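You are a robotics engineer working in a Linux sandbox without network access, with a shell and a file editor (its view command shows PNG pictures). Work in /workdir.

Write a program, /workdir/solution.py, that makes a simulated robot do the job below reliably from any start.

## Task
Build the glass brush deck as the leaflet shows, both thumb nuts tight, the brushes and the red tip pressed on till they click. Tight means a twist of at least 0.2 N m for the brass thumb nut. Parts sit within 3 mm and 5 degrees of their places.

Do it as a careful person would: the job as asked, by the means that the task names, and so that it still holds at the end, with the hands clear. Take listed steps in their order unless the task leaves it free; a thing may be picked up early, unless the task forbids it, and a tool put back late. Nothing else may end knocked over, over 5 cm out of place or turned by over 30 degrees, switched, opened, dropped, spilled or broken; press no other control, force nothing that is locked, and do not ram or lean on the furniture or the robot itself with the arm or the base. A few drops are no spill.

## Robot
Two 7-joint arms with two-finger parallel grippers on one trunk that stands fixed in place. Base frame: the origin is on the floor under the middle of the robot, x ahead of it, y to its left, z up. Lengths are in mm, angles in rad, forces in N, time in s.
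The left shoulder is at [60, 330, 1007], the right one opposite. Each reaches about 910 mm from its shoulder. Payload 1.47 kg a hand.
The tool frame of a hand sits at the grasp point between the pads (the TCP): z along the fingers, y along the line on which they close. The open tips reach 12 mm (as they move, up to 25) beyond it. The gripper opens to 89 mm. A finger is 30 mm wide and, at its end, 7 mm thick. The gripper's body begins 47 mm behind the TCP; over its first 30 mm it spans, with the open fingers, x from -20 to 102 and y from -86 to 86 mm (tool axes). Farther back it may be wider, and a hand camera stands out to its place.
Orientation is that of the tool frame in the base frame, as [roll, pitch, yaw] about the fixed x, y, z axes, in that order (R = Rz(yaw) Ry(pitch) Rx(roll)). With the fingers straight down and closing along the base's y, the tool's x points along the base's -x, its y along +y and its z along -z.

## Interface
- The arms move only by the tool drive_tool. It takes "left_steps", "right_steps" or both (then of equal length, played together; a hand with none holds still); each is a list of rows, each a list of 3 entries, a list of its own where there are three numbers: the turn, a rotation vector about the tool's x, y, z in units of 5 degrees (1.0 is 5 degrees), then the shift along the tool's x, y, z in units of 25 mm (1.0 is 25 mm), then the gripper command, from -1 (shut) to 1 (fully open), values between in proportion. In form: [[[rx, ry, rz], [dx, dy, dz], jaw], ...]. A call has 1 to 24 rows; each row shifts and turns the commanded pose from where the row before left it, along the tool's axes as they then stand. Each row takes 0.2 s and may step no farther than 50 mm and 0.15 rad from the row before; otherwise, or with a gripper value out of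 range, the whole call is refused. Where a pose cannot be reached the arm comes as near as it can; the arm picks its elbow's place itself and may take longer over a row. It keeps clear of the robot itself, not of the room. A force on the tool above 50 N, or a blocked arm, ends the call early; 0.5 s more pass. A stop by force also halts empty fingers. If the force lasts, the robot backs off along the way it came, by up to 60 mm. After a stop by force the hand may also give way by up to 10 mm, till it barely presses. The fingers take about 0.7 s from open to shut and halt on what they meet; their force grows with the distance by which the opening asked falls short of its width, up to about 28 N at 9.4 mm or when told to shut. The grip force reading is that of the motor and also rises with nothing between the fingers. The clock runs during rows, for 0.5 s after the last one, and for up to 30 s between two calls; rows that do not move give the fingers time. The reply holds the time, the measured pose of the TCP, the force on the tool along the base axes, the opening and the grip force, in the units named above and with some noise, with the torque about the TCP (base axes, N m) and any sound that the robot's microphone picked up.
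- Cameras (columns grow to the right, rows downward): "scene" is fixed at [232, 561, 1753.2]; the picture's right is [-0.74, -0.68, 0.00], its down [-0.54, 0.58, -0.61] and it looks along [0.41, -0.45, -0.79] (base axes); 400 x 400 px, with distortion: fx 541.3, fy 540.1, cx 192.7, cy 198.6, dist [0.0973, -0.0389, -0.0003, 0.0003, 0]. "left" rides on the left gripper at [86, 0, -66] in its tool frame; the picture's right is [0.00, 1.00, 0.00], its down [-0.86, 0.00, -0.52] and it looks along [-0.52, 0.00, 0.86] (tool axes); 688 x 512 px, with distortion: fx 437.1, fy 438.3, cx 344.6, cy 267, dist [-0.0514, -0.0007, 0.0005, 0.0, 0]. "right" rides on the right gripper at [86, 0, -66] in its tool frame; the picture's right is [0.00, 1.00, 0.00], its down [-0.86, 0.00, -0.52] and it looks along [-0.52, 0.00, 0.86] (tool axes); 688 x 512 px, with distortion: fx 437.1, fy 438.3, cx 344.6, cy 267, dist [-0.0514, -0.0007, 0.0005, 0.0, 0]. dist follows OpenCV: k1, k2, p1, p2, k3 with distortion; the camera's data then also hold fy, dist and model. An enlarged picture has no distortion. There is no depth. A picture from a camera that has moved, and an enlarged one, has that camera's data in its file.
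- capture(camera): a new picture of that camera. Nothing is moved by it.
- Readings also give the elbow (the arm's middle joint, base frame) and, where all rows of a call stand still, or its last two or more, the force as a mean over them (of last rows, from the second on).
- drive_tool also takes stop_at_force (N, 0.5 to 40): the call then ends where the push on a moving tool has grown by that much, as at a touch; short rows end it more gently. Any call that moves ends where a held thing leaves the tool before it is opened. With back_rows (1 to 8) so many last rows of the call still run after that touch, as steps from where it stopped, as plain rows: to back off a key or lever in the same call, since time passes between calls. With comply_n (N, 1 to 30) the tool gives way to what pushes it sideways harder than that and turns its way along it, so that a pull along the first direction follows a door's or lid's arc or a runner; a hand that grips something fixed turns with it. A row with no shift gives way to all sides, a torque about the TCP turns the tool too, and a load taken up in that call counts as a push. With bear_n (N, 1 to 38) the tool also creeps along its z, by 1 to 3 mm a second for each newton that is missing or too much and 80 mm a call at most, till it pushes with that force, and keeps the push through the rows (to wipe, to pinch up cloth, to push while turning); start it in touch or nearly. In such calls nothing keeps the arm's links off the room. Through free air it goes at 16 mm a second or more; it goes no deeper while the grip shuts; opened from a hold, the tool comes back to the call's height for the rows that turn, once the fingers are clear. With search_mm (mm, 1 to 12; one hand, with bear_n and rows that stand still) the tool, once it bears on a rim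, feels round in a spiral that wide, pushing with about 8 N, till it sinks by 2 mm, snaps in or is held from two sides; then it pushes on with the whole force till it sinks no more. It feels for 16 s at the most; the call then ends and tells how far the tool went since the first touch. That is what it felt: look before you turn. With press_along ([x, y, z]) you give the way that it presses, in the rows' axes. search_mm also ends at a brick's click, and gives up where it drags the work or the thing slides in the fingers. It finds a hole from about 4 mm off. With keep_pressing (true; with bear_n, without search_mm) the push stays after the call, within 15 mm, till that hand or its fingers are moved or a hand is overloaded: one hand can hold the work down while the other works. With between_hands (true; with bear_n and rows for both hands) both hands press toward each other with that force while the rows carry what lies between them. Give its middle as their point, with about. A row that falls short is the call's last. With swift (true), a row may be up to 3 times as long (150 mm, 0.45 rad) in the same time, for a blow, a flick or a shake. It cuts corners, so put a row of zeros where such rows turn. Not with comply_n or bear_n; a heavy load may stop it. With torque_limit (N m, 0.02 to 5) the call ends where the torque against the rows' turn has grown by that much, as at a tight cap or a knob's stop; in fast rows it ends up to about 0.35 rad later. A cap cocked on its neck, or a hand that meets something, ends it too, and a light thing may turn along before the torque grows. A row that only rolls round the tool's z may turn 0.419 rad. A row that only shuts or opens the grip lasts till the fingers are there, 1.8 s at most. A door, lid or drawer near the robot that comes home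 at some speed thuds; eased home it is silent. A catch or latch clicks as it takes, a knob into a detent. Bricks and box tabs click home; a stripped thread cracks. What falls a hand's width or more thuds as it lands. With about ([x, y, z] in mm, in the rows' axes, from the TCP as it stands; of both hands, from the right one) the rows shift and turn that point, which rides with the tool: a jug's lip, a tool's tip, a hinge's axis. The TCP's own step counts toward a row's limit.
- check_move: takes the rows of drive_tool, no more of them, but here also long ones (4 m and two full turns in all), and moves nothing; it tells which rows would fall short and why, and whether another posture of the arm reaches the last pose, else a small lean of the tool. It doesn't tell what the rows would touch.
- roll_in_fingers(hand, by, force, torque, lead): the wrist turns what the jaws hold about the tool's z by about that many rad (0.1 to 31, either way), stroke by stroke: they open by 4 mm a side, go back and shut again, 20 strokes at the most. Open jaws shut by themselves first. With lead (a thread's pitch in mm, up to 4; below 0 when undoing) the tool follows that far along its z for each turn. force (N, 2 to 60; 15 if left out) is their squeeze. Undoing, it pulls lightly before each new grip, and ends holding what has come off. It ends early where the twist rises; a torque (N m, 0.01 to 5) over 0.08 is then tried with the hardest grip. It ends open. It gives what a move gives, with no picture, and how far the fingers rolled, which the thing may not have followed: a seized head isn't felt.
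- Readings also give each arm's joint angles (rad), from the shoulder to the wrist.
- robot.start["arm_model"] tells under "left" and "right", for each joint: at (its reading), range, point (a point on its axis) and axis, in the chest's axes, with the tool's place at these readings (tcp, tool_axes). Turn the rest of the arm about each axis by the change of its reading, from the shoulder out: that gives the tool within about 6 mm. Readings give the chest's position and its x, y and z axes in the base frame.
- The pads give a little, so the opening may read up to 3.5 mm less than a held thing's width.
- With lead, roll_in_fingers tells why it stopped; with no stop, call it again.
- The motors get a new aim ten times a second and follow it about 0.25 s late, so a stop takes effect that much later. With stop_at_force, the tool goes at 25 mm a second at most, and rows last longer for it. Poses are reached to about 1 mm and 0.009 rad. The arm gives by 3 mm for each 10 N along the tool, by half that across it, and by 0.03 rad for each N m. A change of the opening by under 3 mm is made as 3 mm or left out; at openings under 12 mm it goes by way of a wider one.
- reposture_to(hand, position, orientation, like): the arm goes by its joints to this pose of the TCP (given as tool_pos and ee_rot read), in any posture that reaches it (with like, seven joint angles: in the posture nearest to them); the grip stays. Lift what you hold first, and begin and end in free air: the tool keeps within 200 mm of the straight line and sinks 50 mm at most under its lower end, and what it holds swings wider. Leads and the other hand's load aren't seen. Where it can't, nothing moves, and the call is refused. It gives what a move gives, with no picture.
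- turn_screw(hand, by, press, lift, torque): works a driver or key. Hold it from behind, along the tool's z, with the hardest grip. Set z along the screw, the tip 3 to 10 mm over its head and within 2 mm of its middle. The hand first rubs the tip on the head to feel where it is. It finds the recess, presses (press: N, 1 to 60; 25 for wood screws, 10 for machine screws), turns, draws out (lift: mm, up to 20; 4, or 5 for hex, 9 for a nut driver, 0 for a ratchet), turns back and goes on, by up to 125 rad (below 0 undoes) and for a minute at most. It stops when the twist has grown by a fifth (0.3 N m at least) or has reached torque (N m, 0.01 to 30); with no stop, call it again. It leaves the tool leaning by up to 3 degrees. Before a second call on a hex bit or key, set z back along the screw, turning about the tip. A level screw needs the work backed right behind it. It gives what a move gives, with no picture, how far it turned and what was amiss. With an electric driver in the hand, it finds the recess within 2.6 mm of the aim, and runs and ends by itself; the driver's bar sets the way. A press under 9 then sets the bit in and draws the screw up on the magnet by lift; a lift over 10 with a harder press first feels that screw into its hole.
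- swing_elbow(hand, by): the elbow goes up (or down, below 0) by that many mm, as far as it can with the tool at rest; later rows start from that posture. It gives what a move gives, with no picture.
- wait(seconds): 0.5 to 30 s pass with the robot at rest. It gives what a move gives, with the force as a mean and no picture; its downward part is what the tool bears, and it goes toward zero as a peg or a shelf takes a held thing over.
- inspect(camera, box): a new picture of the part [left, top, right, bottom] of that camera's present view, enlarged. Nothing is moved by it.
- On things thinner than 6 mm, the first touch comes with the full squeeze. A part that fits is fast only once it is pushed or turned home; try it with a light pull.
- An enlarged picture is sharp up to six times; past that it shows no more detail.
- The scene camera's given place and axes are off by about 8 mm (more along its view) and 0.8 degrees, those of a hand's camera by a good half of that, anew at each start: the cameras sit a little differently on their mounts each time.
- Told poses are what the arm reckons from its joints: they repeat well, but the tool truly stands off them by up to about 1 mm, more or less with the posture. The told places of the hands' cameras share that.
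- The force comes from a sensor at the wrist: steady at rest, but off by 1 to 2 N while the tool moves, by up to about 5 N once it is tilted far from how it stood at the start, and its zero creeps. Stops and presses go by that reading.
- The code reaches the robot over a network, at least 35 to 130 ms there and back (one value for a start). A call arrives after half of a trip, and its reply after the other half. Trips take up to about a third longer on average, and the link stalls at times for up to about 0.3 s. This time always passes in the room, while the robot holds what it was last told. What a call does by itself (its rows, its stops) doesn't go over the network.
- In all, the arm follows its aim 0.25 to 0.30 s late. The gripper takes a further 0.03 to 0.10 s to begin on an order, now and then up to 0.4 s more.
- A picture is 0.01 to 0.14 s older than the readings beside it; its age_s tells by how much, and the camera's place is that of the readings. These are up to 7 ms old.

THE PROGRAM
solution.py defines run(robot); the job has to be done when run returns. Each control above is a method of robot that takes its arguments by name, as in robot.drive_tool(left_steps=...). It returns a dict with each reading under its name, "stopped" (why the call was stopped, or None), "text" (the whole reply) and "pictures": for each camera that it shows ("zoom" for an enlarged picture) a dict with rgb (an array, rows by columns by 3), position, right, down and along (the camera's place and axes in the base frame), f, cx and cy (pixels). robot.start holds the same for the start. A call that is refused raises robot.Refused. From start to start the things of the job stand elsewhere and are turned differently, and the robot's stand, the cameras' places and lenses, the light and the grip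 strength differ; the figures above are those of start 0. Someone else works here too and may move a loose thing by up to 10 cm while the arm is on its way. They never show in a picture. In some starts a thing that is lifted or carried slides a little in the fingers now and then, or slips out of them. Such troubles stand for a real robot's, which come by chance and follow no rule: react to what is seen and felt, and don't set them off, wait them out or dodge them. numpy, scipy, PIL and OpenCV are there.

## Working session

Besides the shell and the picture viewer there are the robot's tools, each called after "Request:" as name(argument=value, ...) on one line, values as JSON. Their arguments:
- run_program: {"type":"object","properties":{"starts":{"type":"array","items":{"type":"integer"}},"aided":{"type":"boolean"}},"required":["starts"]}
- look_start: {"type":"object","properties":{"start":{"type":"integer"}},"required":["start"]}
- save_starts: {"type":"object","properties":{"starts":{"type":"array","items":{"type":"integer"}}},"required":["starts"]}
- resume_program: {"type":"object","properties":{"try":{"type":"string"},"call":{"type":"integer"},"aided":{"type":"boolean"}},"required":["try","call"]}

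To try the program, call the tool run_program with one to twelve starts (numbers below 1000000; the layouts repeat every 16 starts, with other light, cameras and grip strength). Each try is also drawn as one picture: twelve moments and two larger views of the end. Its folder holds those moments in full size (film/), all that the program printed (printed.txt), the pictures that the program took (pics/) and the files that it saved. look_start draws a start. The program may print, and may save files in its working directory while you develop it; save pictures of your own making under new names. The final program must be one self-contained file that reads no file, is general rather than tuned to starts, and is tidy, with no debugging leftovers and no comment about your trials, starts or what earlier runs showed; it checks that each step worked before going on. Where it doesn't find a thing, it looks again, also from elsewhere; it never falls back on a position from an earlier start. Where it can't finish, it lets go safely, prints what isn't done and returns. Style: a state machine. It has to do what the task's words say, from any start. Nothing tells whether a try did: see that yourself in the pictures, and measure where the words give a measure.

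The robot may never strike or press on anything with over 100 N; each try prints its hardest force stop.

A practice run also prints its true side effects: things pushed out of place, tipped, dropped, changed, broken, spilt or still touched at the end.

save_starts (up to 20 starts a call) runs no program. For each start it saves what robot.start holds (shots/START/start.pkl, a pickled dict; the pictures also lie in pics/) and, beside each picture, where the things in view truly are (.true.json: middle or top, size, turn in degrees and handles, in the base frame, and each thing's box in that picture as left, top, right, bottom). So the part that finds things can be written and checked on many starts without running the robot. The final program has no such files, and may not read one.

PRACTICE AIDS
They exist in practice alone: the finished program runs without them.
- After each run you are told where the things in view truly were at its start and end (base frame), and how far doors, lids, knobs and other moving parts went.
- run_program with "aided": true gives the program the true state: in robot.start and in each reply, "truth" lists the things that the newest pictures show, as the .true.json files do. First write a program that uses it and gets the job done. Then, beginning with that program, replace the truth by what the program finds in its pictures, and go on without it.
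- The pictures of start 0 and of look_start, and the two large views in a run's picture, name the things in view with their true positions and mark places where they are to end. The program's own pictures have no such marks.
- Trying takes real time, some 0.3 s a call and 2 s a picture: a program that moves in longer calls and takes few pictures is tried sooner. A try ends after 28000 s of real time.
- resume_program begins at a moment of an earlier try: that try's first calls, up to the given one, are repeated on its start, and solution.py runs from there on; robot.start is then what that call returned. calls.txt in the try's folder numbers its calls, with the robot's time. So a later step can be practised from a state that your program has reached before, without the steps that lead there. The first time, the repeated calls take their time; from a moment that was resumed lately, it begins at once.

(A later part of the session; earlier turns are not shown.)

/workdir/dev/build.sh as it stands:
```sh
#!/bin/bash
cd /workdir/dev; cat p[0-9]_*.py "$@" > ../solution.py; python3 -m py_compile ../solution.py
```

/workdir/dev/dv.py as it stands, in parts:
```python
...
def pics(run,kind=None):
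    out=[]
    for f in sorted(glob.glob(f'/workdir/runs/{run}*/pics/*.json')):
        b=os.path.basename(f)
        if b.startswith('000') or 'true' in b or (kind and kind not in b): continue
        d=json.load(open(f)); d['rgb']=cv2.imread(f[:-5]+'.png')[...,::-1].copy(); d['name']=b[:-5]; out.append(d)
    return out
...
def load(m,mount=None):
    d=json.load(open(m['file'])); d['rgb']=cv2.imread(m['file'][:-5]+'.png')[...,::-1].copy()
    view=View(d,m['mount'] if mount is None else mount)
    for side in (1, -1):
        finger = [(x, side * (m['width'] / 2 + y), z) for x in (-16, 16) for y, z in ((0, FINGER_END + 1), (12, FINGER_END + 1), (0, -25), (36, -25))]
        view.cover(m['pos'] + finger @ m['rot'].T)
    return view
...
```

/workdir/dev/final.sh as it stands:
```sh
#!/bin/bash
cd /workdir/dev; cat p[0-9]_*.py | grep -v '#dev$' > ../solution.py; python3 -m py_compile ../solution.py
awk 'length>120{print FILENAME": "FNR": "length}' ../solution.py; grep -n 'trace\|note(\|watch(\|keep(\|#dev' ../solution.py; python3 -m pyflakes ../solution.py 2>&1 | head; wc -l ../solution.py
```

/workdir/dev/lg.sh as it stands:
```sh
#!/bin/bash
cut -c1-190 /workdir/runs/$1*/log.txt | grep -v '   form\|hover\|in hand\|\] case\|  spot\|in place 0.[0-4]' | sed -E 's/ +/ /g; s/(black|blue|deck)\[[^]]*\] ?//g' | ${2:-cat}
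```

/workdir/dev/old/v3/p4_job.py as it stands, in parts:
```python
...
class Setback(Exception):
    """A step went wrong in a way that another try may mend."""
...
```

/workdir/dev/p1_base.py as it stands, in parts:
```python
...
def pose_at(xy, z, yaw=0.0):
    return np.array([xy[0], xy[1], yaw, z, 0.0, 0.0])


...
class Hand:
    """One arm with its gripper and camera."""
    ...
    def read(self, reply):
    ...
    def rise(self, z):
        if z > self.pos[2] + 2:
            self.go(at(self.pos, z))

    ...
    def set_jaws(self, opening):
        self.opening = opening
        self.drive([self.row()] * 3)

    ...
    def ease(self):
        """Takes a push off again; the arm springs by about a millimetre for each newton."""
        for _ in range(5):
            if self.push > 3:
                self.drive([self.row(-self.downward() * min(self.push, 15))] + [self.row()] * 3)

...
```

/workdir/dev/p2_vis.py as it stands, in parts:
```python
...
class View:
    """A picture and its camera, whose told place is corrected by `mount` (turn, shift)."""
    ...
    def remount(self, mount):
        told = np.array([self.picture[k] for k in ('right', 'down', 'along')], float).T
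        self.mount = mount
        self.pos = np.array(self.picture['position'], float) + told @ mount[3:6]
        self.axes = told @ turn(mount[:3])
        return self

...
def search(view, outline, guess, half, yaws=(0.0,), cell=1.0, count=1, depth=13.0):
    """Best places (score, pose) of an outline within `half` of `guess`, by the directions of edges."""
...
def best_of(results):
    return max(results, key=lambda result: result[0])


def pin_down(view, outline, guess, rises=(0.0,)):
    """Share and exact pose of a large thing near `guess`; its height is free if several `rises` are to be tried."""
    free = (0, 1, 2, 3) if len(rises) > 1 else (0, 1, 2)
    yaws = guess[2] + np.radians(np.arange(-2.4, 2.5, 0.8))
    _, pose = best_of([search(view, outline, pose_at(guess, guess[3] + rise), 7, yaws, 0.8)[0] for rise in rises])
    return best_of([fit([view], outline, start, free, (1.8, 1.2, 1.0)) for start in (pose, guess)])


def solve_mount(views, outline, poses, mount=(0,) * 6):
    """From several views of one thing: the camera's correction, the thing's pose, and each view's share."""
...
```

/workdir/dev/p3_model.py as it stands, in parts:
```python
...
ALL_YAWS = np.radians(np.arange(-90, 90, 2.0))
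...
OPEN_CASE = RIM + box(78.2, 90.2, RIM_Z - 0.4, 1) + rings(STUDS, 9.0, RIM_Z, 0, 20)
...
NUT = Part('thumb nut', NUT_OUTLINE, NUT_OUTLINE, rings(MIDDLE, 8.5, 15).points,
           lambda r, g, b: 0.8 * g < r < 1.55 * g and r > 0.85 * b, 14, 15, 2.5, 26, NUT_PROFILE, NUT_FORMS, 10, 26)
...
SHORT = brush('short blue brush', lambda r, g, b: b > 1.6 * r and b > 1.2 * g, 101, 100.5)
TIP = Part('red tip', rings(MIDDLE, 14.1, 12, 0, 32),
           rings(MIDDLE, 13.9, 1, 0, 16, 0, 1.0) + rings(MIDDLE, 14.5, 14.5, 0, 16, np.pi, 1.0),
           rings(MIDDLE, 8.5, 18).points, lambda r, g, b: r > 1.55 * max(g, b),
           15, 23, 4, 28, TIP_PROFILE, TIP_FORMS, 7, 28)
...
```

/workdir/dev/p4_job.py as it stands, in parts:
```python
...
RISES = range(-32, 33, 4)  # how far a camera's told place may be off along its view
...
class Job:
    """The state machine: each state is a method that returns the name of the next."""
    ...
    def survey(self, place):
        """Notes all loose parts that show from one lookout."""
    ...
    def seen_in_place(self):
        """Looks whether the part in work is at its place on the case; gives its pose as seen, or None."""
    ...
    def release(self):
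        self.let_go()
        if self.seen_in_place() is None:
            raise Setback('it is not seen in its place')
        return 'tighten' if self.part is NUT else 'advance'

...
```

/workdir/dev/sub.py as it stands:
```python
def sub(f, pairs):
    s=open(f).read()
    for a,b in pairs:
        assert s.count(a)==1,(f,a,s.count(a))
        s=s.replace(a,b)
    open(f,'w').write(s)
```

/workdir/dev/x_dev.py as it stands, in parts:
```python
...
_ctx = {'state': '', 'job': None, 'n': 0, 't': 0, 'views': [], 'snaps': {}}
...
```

```bash
cd /workdir/dev; grep -v "form" ../runs/082_start1109/log.txt | cut -c1-120 | head -12; cat > t37.py <<'E'
exec(open('/workdir/dev/dv.py').read())
P=pics('074_start1011')[:16]
out={}
for side in ('left','right'):
    ps=[p for p in P if side in p['name']][:6]
    vs=[View(p,np.zeros(6)) for p in ps[1:]]
    g=pose_at((693,-35),0,np.radians(-81+90))
    for v,p in zip(vs,ps[1:]): v.clear[300:,130:560]=0
    poses=[pin_down(v,OPEN_CASE,best_of([search(v,OPEN_CASE,pose_at(g,r),40,ALL_YAWS,2.0)[0] for r in RISES[::4]])[1],RISES)[1] for v in vs]
    m,c,s=solve_mount(vs,OPEN_CASE,poses)
    poses=[pin_down(v.remount(m),OPEN_CASE,c)[1] for v in vs]
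    m,c,s=solve_mount(vs,OPEN_CASE,poses,m); print(side,[p['name'] for p in ps],m,c,np.array(s)); out[side]=m; out['case']=c
pickle.dump(out,open('/workdir/dev/m1011.pkl','wb'))
E
python3 t37.py
cat > x32.py <<'E'
def run(robot):
    if robot.start['t'] > 800:
        hand = Hand(robot, 'right'); hand.opening = 0
        print('push', hand.push, 'clicked', hand.clicked)
        hand.ease(); hand.set_jaws(44); hand.rise(hand.pos[2] + 60); print(hand.pos, hand.clicked)
        return
    job = Job(robot); _ctx['job'] = job
    d = pickle.load(open('/workdir/dev/m1011.pkl', 'rb'))
    for h in job.hands: h.mount = d[h.side]
    job.case = d['case']; job.done = job.fitted = 6; job.part = NUT; job.hand = job.hands[1]
    job.survey((630, -290))
    job.bays = [pose_at(p, 748) for p in [(663,280),(672,369),(654,192),(591,333),(582,244),(572,-295),(577,-225),(566,-364)]]
    job.home = job.bays[0]; job.state = 'find'
    rel = job.release
    job.release = lambda: (rel(), setattr(job, 'done', 14), None)[2]
    job.run()
E
./build.sh x_dev.py x32.py
```

```text
895 #371 [9carry] untwist 2.35
904 #378 [9carry] in hand 0.94 [-0.31 -0.11  0.    0.    0.    0.  ] 27.40
904 #378 [9carry] case 0.64 [669.65  -8.22   0.37   0.     0.     0.  ]
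907 #380 [9insert] lower [670.3   -8.29   0.48 904.79  -0.     0.  ] 904 0.20
910 #381 [9click] press 16 [669.97  -8.26   0.49 903.27   0.01  -0.02] 13.21 snap
913 #383 [9click] eased [669.96  -8.39   0.49 903.32  -0.    -0.  ] 0.10
921 #389 [9release] case 0.70 [669.37  -8.1    0.37   0.     0.     0.  ]
921 #389 [9release] in place 1.00 [ 0.04 -0.31] 2.47 [200.96  83.8   63.24]
left ['006_left', '010_left', '013_left', '017_left', '021_left', '025_left'] [ 0.    0.   -0.    5.76  1.61  0.36] [694.96 -33.57   0.15   0.     0.     0.  ] [0.99 0.99 0.99 1.   1.  ]
right ['030_right', '034_right', '038_right', '042_right', '046_right', '050_right'] [-0.01  0.01  0.01 -2.14  2.25  2.59] [691.67 -34.69   0.15   0.     0.     0.  ] [1.   0.97 0.98 0.99 0.99]
```

Request:
resume_program(try="074_start1006", call=370)

```text
start 1006: the program ran to its end; ended at 906 s after 2 calls; force stops 0; side effects: none; picture: runs/083_start1006/film.png
truly, at the start (base frame, mm): brush deck case middle [722.0, -20.0, 774.0], turned -106.0 degrees; orange drive wheel middle [660.0, 295.0, 758.0], turned -91.0 degrees; white drive wheel middle [662.0, 384.0, 758.0], turned -91.0 degrees; white drive wheel middle [659.0, 206.0, 758.0], turned -91.0 degrees; white drive wheel middle [584.0, 340.0, 758.0], turned -91.0 degrees; white drive wheel middle [583.0, 251.0, 758.0], turned -91.0 degrees; deck plate middle [780.0, 293.0, 767.0], turned -91.0 degrees; tall black glass brush middle [728.0, -261.0, 814.0], turned -89.0 degrees; short blue glass brush middle [647.0, -219.0, 799.0], turned -89.0 degrees; short blue glass brush middle [649.0, -307.0, 799.0], turned -89.0 degrees; short blue glass brush middle [650.0, -395.0, 799.0], turned -89.0 degrees; short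 blue glass brush middle [729.0, -351.0, 799.0], turned -89.0 degrees; red brush tip middle [569.0, -308.0, 760.0], turned -89.0 degrees; brass thumb nut middle [568.0, -238.0, 756.0], turned -89.0 degrees; brass thumb nut middle [570.0, -378.0, 756.0], turned -89.0 degrees
truly, at the end (base frame, mm): brush deck case middle [721.0, -19.0, 774.0], turned -106.0 degrees; white drive wheel middle [693.0, 32.0, 768.0], turned -107.0 degrees; deck plate middle [722.0, -20.0, 789.0], turned -106.0 degrees; tall black glass brush middle [721.0, -19.0, 849.0], turned -70.0 degrees; short blue glass brush middle [647.0, -219.0, 799.0], turned -89.0 degrees; short blue glass brush middle [649.0, -307.0, 799.0], turned -89.0 degrees; short blue glass brush middle [650.0, -395.0, 799.0], turned -89.0 degrees; short blue glass brush middle [729.0, -351.0, 799.0], turned -89.0 degrees; red brush tip middle [721.0, -19.0, 915.0], turned -82.0 degrees; brass thumb nut middle [699.0, -94.0, 789.0], turned -113.0 degrees; brass thumb nut middle [743.0, 56.0, 789.0], turned -81.0 degrees; drive wheel board middle [710.0, 294.0, 748.0], turned -91.0 degrees; brush deck leaflet middle [1005.0, 66.0, 873.0], turned -91.0 degrees; brush board middle [704.0, -306.0, 753.0], turned -89.0 degrees
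push 0.2 clicked True
[708.  -25.5 987.4] True
```

Request:
resume_program(try="074_start1011", call=200)

```text
start 1011: the program ran to its end; ended at 405 s after 59 calls; force stops 0; side effects: none; picture: runs/084_start1011/film.png
truly, at the start (base frame, mm): brush deck case middle [693.0, -35.0, 774.0], turned -81.0 degrees; orange drive wheel middle [663.0, 280.0, 758.0], turned -96.0 degrees; white drive wheel middle [672.0, 369.0, 758.0], turned -96.0 degrees; white drive wheel middle [654.0, 192.0, 758.0], turned -96.0 degrees; white drive wheel middle [591.0, 333.0, 758.0], turned -96.0 degrees; white drive wheel middle [582.0, 244.0, 758.0], turned -96.0 degrees; deck plate middle [782.0, 268.0, 767.0], turned -96.0 degrees; tall black glass brush middle [735.0, -263.0, 814.0], turned -95.0 degrees; short blue glass brush middle [658.0, -213.0, 799.0], turned -95.0 degrees; short blue glass brush middle [651.0, -301.0, 799.0], turned -95.0 degrees; short blue glass brush middle [644.0, -389.0, 799.0], turned -95.0 degrees; short blue glass brush middle [727.0, -352.0, 799.0], turned -95.0 degrees; red brush tip middle [572.0, -295.0, 760.0], turned -95.0 degrees; brass thumb nut middle [577.0, -225.0, 756.0], turned -95.0 degrees; brass thumb nut middle [566.0, -364.0, 756.0], turned -95.0 degrees; brush board middle [706.0, -305.0, 753.0], turned -95.0 degrees
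truly, at the end (base frame, mm): brush deck case middle [693.0, -35.0, 774.0], turned -81.0 degrees; orange drive wheel middle [693.0, -34.0, 768.0], turned -122.0 degrees; white drive wheel middle [729.0, 13.0, 768.0], turned -108.0 degrees; white drive wheel middle [741.0, -70.0, 768.0], turned -128.0 degrees; white drive wheel middle [646.0, 1.0, 768.0], turned -116.0 degrees; deck plate middle [694.0, -34.0, 789.0], turned -81.0 degrees; tall black glass brush middle [734.0, -263.0, 814.0], turned -95.0 degrees; short blue glass brush middle [585.0, 244.0, 798.0], turned -65.0 degrees; short blue glass brush middle [651.0, -301.0, 799.0], turned -95.0 degrees; short blue glass brush middle [644.0, -389.0, 799.0], turned -95.0 degrees; short blue glass brush middle [727.0, -352.0, 799.0], turned -95.0 degrees; red brush tip middle [572.0, -295.0, 760.0], turned -95.0 degrees; brass thumb nut middle [705.0, -112.0, 795.0], turned -4.0 degrees; brass thumb nut middle [566.0, -364.0, 756.0], turned -95.0 degrees; brush board middle [706.0, -305.0, 753.0], turned -95.0 degrees; drive wheel board middle [713.0, 275.0, 748.0], turned -96.0 degrees
```

```bash
cd /workdir/dev; python3 - <<'E'
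from sub import sub
sub('p4_job.py', [
("""        if self.seen_in_place() is None:
            raise Setback('it is not seen in its place')""", """        if self.seen_in_place() is None:
            self.fallen.add(self.part.name)
            raise Setback('it is not seen in its place')"""),
])
E
sed -e 's/1011/1006/g; s/(693,-35),0,np.radians(-81+90)/(722,-20),0,np.radians(-16)/' t37.py > t38.py; python3 t38.py
cat > x33.py <<'E'
def run(robot):
    job = Job(robot); _ctx['job'] = job
    d = pickle.load(open('/workdir/dev/m1006.pkl', 'rb'))
    for h in job.hands: h.mount = d[h.side]
    job.case = d['case']; job.done = job.fitted = 9; job.part = TIP; job.hand = job.hands[1]; job.hand.opening = 0
    job.loose = [(SHORT, pose_at(p, 748)) for p in [(647,-219),(649,-307),(650,-395),(729,-351)]]
    job.bays = [pose_at(p, 748) for p in [(660,295),(662,384),(659,206),(584,340),(583,251),(569,-308),(568,-238),(570,-378)]]
    job.home = job.bays[5]; job.state = 'release'
    adv = job.advance
    job.advance = lambda: (adv(), setattr(job, 'done', 14), None)[2]
    job.run()
E
./build.sh x_dev.py x33.py
```

```text
left ['005_left', '009_left', '013_left', '016_left', '020_left', '024_left'] [ 0.    0.   -0.    0.04  2.34  6.34] [720.23 -19.46  -0.29   0.     0.     0.  ] [0.99 0.97 0.98 1.   0.99]
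right ['030_right', '033_right', '037_right', '041_right', '045_right', '049_right'] [ 0.    0.    0.01  4.3   2.76 -0.19] [721.88 -20.42  -0.29   0.     0.     0.  ] [1.   0.98 0.99 1.   0.99]
```

Request:
resume_program(try="074_start1006", call=371)

```text
start 1006: the program ran to its end; ended at 1098 s after 145 calls; force stops 0; side effects: none; picture: runs/085_start1006/film.png
truly, at the start (base frame, mm): brush deck case middle [722.0, -20.0, 774.0], turned -106.0 degrees; orange drive wheel middle [660.0, 295.0, 758.0], turned -91.0 degrees; white drive wheel middle [662.0, 384.0, 758.0], turned -91.0 degrees; white drive wheel middle [659.0, 206.0, 758.0], turned -91.0 degrees; white drive wheel middle [584.0, 340.0, 758.0], turned -91.0 degrees; white drive wheel middle [583.0, 251.0, 758.0], turned -91.0 degrees; deck plate middle [780.0, 293.0, 767.0], turned -91.0 degrees; tall black glass brush middle [728.0, -261.0, 814.0], turned -89.0 degrees; short blue glass brush middle [647.0, -219.0, 799.0], turned -89.0 degrees; short blue glass brush middle [649.0, -307.0, 799.0], turned -89.0 degrees; short blue glass brush middle [650.0, -395.0, 799.0], turned -89.0 degrees; short blue glass brush middle [729.0, -351.0, 799.0], turned -89.0 degrees; red brush tip middle [569.0, -308.0, 760.0], turned -89.0 degrees; brass thumb nut middle [568.0, -238.0, 756.0], turned -89.0 degrees; brass thumb nut middle [570.0, -378.0, 756.0], turned -89.0 degrees
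truly, at the end (base frame, mm): brush deck case middle [721.0, -19.0, 774.0], turned -106.0 degrees; white drive wheel middle [693.0, 32.0, 768.0], turned -107.0 degrees; deck plate middle [722.0, -20.0, 789.0], turned -106.0 degrees; tall black glass brush middle [721.0, -19.0, 849.0], turned -70.0 degrees; short blue glass brush middle [648.0, -220.0, 799.0], turned -91.0 degrees; short blue glass brush middle [649.0, -308.0, 799.0], turned -89.0 degrees; short blue glass brush middle [650.0, -396.0, 799.0], turned -89.0 degrees; short blue glass brush middle [729.0, -352.0, 799.0], turned -89.0 degrees; red brush tip middle [856.0, -28.0, 751.0], turned 179.0 degrees; brass thumb nut middle [699.0, -94.0, 789.0], turned -113.0 degrees; brass thumb nut middle [743.0, 56.0, 789.0], turned -81.0 degrees; brush board middle [704.0, -307.0, 753.0], turned -89.0 degrees; drive wheel board middle [710.0, 294.0, 748.0], turned -91.0 degrees
red tip, release: it is not seen in its place
red tip, grasp: the arm falls short
red tip, grasp: the arm falls short
red tip, grasp: the arm falls short
red tip, grasp: the arm falls short
red tip, grasp: the fingers met something
not done: red tip
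not done: short blue brush
not done: short blue brush
not done: short blue brush
not done: short blue brush
```

```bash
cd /workdir; dev/lg.sh 085 | head -60
```

```text
905 #0 [] !! left [ 519.9 330.2 1020.1] 37.20 {'heard': 'pop'}
905 #0 [] !! right [715.3 -22.7 951.5] 27.20 {'heard': 'pop'}
906 #1 [9release] !! right [715.3 -22.7 951.6] 44.00 {'heard': 'thud, thud'}
910 #6 [9release] SETBACK it is not seen in its place
920 #17 [9recover] survey [684.7 -36.5] red[856. -29. 740.]
931 #25 [9find] rough [853.51 -29.44 0. 748.72 0. 0. ]
931 #25 [9find] picked 0.69 [855.23 -28.73 0. 741.45 0. 0. ]
931 #25 [9grasp] free side 4.60 [855.23 -28.73 1.76 740. 0. 0. ] 0.55
938 #27 [9grasp] !! right [809.4 -49. 972.5] 45.50 {'right hand out of reach, approached as far as the arm can': 'row 6 (row 6: the arm is stretched; short by 9.0 mm and 0.122 rad)'}
939 #28 [9grasp] !! right [809.4 -50.2 967.5] 45.50 {'right hand out of reach, approached as far as the arm can': 'row 1 (row 1: the arm is stretched; short by 25.0 mm and 0.105 rad)'}
940 #29 [9grasp] !! right [814.8 -48. 937.9] 45.50 {'right hand out of reach, approached as far as the arm can': 'row 2 (row 2: the arm is stretched; short by 29.0 mm and 0.0 rad)'}
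941 #30 [9grasp] !! right [816.3 -47.6 926.9] 45.50 {'right hand out of reach, approached as far as the arm can': 'row 1 (row 1: the arm is stretched; short by 23.0 mm and 0.0 rad)'}
943 #31 [9grasp] !! right [819.6 -46.1 905.8] 45.50 {'right hand out of reach, approached as far as the arm can': 'row 1 (row 1: the arm is stretched; short by 11.0 mm and 0.0 rad)'}
944 #32 [9grasp] !! right [820.4 -46.6 896.9] 45.50 {'right hand out of reach, approached as far as the arm can': 'row 1 (row 1: the arm is stretched; short by 18.0 mm and 0.0 rad)'}
944 #32 [9grasp] SETBACK the arm falls short
946 #34 [9recover] !! right [819. -47. 926.1] 61.50 {'right hand out of reach, approached as far as the arm can': 'row 2 (row 2: the arm is stretched; short by 30.0 mm and 0.0 rad)'}
947 #35 [9recover] !! right [816.7 -47.8 938.4] 61.50 {'right hand out of reach, approached as far as the arm can': 'row 1 (row 1: the arm is stretched; short by 24.0 mm and 0.0 rad)'}
955 #44 [9recover] survey [820.4 -46.6] red[857. -31. 752.]T0.3
966 #52 [9find] rough [853.48 -29.28 0. 748.76 0. 0. ]
966 #52 [9find] picked 0.64 [855.03 -28.61 0. 742.1 0. 0. ]
966 #52 [9grasp] free side 4.20 [855.03 -28.61 2.16 740. 0. 0. ] 0.55
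973 #54 [9grasp] !! right [804.9 -50.4 973.6] 46.00 {'right hand out of reach, approached as far as the arm can': 'row 6 (row 6: the arm is stretched; short by 4.0 mm and 0.087 rad)'}
974 #55 [9grasp] !! right [804.4 -50.2 972. ] 46.00 {'right hand out of reach, approached as far as the arm can': 'row 1 (row 1: the arm is stretched; short by 19.0 mm and 0.122 rad)'}
974 #56 [9grasp] !! right [808.6 -49.3 954.8] 46.00 {'right hand out of reach, approached as far as the arm can': 'row 1 (row 1: the arm is stretched; short by 10.0 mm and 0.0 rad)'}
976 #57 [9grasp] !! right [812.4 -48.4 933.7] 46.00 {'right hand out of reach, approached as far as the arm can': 'row 1 (row 1: the arm is stretched; short by 10.0 mm and 0.0 rad)'}
978 #58 [9grasp] !! right [814.1 -48.6 927.8] 46.00 {'right hand out of reach, approached as far as the arm can': 'row 1 (row 1: the arm is stretched; short by 28.0 mm and 0.0 rad)'}
979 #59 [9grasp] !! right [816. -48.1 916.8] 46.00 {'right hand out of reach, approached as far as the arm can': 'row 1 (row 1: the arm is stretched; short by 22.0 mm and 0.0 rad)'}
979 #59 [9grasp] SETBACK the arm falls short
982 #61 [9recover] !! right [813.3 -48.5 935.4] 62.00 {'right hand out of reach, approached as far as the arm can': 'row 1 (row 1: the arm is stretched; short by 11.0 mm and 0.0 rad)'}
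983 #62 [9recover] !! right [810.9 -48.2 952.3] 62.00 {'right hand out of reach, approached as far as the arm can': 'row 1 (row 1: the arm is stretched; short by 11.0 mm and 0.0 rad)'}
991 #71 [9recover] survey [816. -48.1] red[857. -31. 750.]T0.3
1003 #79 [9find] rough [853.58 -29.38 0. 749.1 0. 0. ]
1003 #79 [9find] picked 0.69 [855.33 -28.63 0. 741.36 0. 0. ]
1003 #79 [9grasp] free side 4.00 [855.33 -28.63 -1.64 740. 0. 0. ] 0.55
1009 #81 [9grasp] !! right [800.6 -46.2 972.5] 45.50 {'right hand out of reach, approached as far as the arm can': 'row 7 (row 7: the arm is stretched; short by 6.0 mm and 0.122 rad)'}
1010 #82 [9grasp] !! right [800.1 -46.7 971.4] 45.50 {'right hand out of reach, approached as far as the arm can': 'row 1 (row 1: the arm is stretched; short by 17.0 mm and 0.122 rad)'}
1012 #83 [9grasp] !! right [803.7 -44.5 952.3] 45.50 {'right hand out of reach, approached as far as the arm can': 'row 1 (row 1: the arm is stretched; short by 11.0 mm and 0.0 rad)'}
1014 #84 [9grasp] !! right [805.3 -44. 942.3] 45.50 {'right hand out of reach, approached as far as the arm can': 'row 1 (row 1: the arm is stretched; short by 19.0 mm and 0.0 rad)'}
1015 #85 [9grasp] !! right [808.6 -42.3 926.7] 45.50 {'right hand out of reach, approached as far as the arm can': 'row 1 (row 1: the arm is stretched; short by 10.0 mm and 0.0 rad)'}
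1016 #86 [9grasp] !! right [809.3 -41.8 924.9] 45.50 {'right hand out of reach, approached as far as the arm can': 'row 1 (row 1: the arm is stretched; short by 30.0 mm and 0.0 rad)'}
1016 #86 [9grasp] SETBACK the arm falls short
1019 #88 [9recover] !! right [808.3 -43. 932.6] 61.50 {'right hand out of reach, approached as far as the arm can': 'row 1 (row 1: the arm is stretched; short by 19.0 mm and 0.0 rad)'}
1027 #96 [9recover] survey [809.3 -41.8] red[856. -31. 752.]T0.3
1040 #104 [9find] rough [853.53 -29.35 0. 748.89 0. 0. ]
1040 #104 [9find] picked 0.67 [855.39 -28.61 0. 741.42 0. 0. ]
1040 #104 [9grasp] free side 3.80 [855.39 -28.61 2.56 740. 0. 0. ] 0.55
1046 #106 [9grasp] !! right [800.7 -51.7 972.9] 46.50 {'right hand out of reach, approached as far as the arm can': 'row 7 (row 7: the arm is stretched; short by 6.0 mm and 0.122 rad)'}
1047 #107 [9grasp] !! right [799.8 -51. 970.8] 46.50 {'right hand out of reach, approached as far as the arm can': 'row 1 (row 1: the arm is stretched; short by 15.0 mm and 0.122 rad)'}
1049 #108 [9grasp] !! right [805.4 -49.9 952.3] 46.50 {'right hand out of reach, approached as far as the arm can': 'row 1 (row 1: the arm is stretched; short by 11.0 mm and 0.0 rad)'}
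1050 #109 [9grasp] !! right [806.1 -49.2 941.7] 46.50 {'right hand out of reach, approached as far as the arm can': 'row 1 (row 1: the arm is stretched; short by 20.0 mm and 0.0 rad)'}
1051 #110 [9grasp] !! right [809.1 -49. 930.9] 46.50 {'right hand out of reach, approached as far as the arm can': 'row 1 (row 1: the arm is stretched; short by 16.0 mm and 0.0 rad)'}
1052 #111 [9grasp] !! right [810.6 -49. 926.6] 46.50 {'right hand out of reach, approached as far as the arm can': 'row 1 (row 1: the arm is stretched; short by 28.0 mm and 0.0 rad)'}
1052 #111 [9grasp] SETBACK the arm falls short
1055 #113 [9recover] !! right [809. -49.1 937. ] 62.50 {'right hand out of reach, approached as far as the arm can': 'row 1 (row 1: the arm is stretched; short by 18.0 mm and 0.0 rad)'}
1056 #114 [9recover] !! right [807.6 -49.4 947.7] 62.50 {'right hand out of reach, approached as far as the arm can': 'row 1 (row 1: the arm is stretched; short by 20.0 mm and 0.0 rad)'}
1064 #123 [9recover] survey [810.6 -49. ] red[854. -29. 747.]
1075 #131 [9find] rough [853.38 -29.19 0. 748.56 0. 0. ]
1075 #131 [9find] picked 0.64 [854.64 -28.55 0. 743.29 0. 0. ]
1075 #131 [9grasp] free side 9.28 [854.64 -28.55 0.76 743.29 0. 0. ] 1.00
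1092 #141 [9grasp] !! right [848.5 -27.9 816.9] 46.00 {'stopped': 'stopped in row 1 (right hand): the arm was blocked (forearm on something outside); the commanded pose is now t'}
```

View /workdir/runs/085_start1006/film.png

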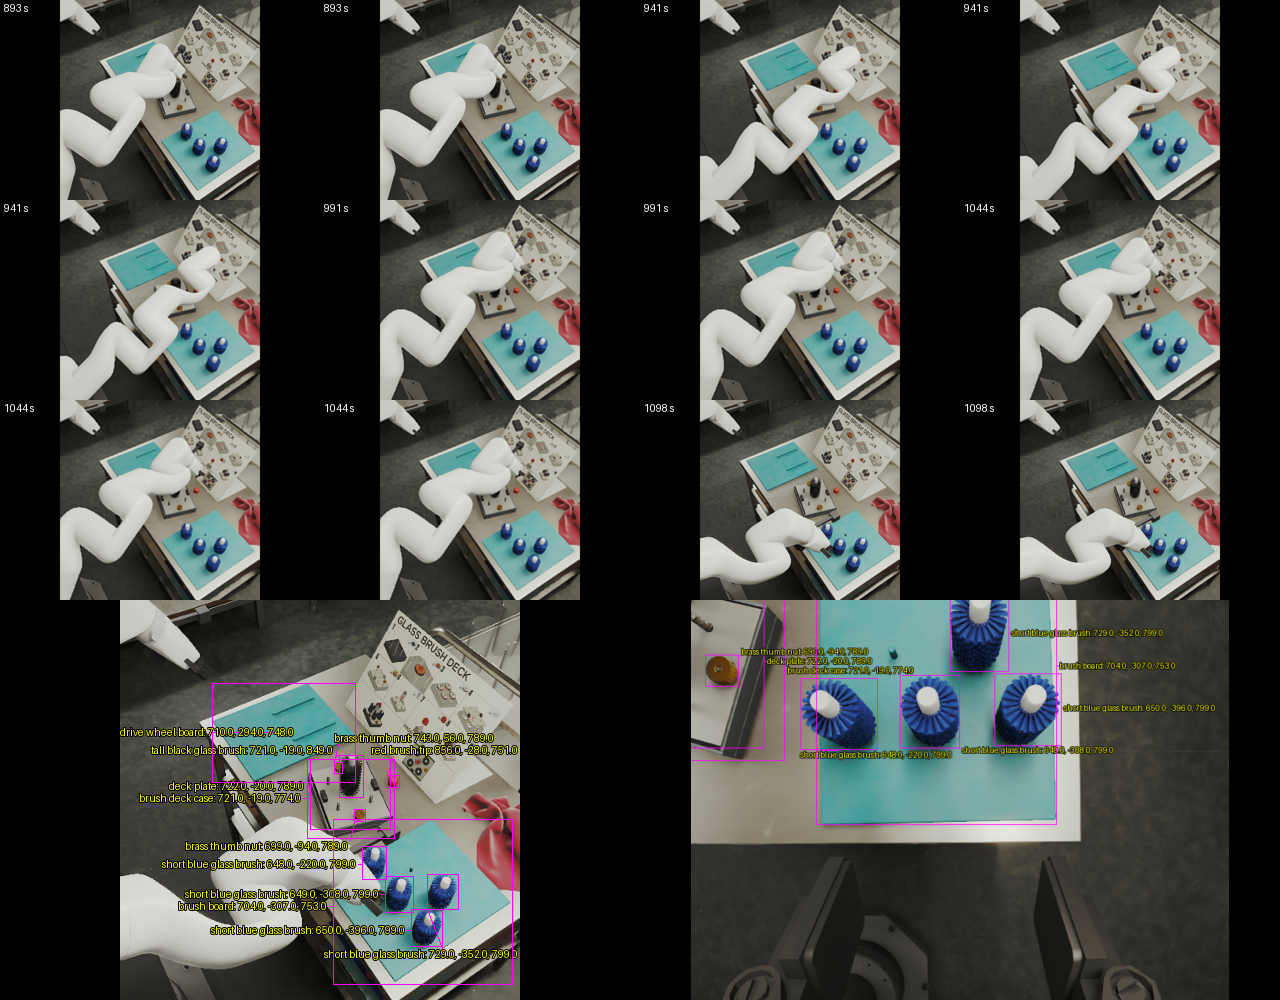

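```bash
cd /workdir/dev; ./final.sh; mkdir -p old/v10; cp p[0-9]_*.py old/v10/; md5sum ../solution.py; diff old/solution_074.py ../solution.py; grep -n "open(\|pickle\|import" ../solution.py
```

```text
python3.13: No module named pyflakes
1316 ../solution.py
a98af1cec18b298ea0ab5b0ef5ba34dd  ../solution.py
2a3
> from contextlib import suppress
118c119
<         self.sounds = ''
---
>         self.clicked = False
124c125,126
<         self.force = np.array(reply.get(self.side + '_mean force', reply[self.side + '_ft_force']), float)
---
>         force = reply[self.side + '_ft_force']
>         self.push = min(force[2], reply.get(self.side + '_mean force', force)[2])  # the mean lags when a grip slides
127c129,130
<         self.sounds += str(reply.get('heard') or '')
---
>         heard = str(reply.get('heard'))
>         self.clicked = (self.clicked or 'snap' in heard) and 'pop' not in heard
191,193c194,199
<         near = high - toward(self.bearing(high)) * max(0.0, apart(high, self.shoulder) - 570)
<         self.go(near)
<         self.reposture(near, self.aim)
---
>         for reach in (570, 520, 470):
>             near = high - toward(self.bearing(high)) * max(0.0, apart(high, self.shoulder) - reach)
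>             self.go(near)
>             with suppress(self.robot.Refused):
>                 self.reposture(near, self.aim)
>                 break
215,216c221,222
<             if self.force[2] > 3:
<                 self.drive([self.row(-self.downward() * min(self.force[2], 25))] + [self.row()] * 3)
---
>             if self.push > 3:
>                 self.drive([self.row(-self.downward() * min(self.push, 15))] + [self.row()] * 3)
220c226
<         height, pull = self.pos[2], max(self.force[2], 0) + 4
---
>         height, pull = self.pos[2], max(self.push, 0) + 4
1009a1016
>         wanted = [pose for kind, pose in self.loose if kind is self.step.part and kind is not part]
1011a1019
>             cost += 0.3 * sum(max(0.0, 150 - apart(spot, pose)) for pose in wanted)
1052c1060
<                     and (is_wheel(part) or part.colour(*view.colour(placed(pose, part.patch))))):
---
>                     and (is_wheel(part) or share > 0.9 or part.colour(*view.colour(placed(pose, part.patch))))):
1195c1203
<         hand.sounds, self.tried = '', []
---
>         hand.clicked, self.tried = False, []
1225c1233
<             if 'snap' not in hand.sounds and hand.held()[3] > self.step.seat - 8:
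---
>             if not hand.clicked and hand.held()[3] > self.step.seat - 8:
1228c1236
<         if 'snap' not in hand.sounds and not hand.tug():
---
>         if not hand.clicked and not hand.tug():
1230,1231c1238
<         self.let_go()
<         return 'advance'
---
>         return 'release'
1235a1243
>             self.fallen.add(self.part.name)
2:from collections import namedtuple
3:from contextlib import suppress
5:import cv2
6:import numpy as np
7:from scipy.optimize import least_squares
8:from scipy.sparse.csgraph import shortest_path
9:from scipy.spatial.transform import Rotation
```

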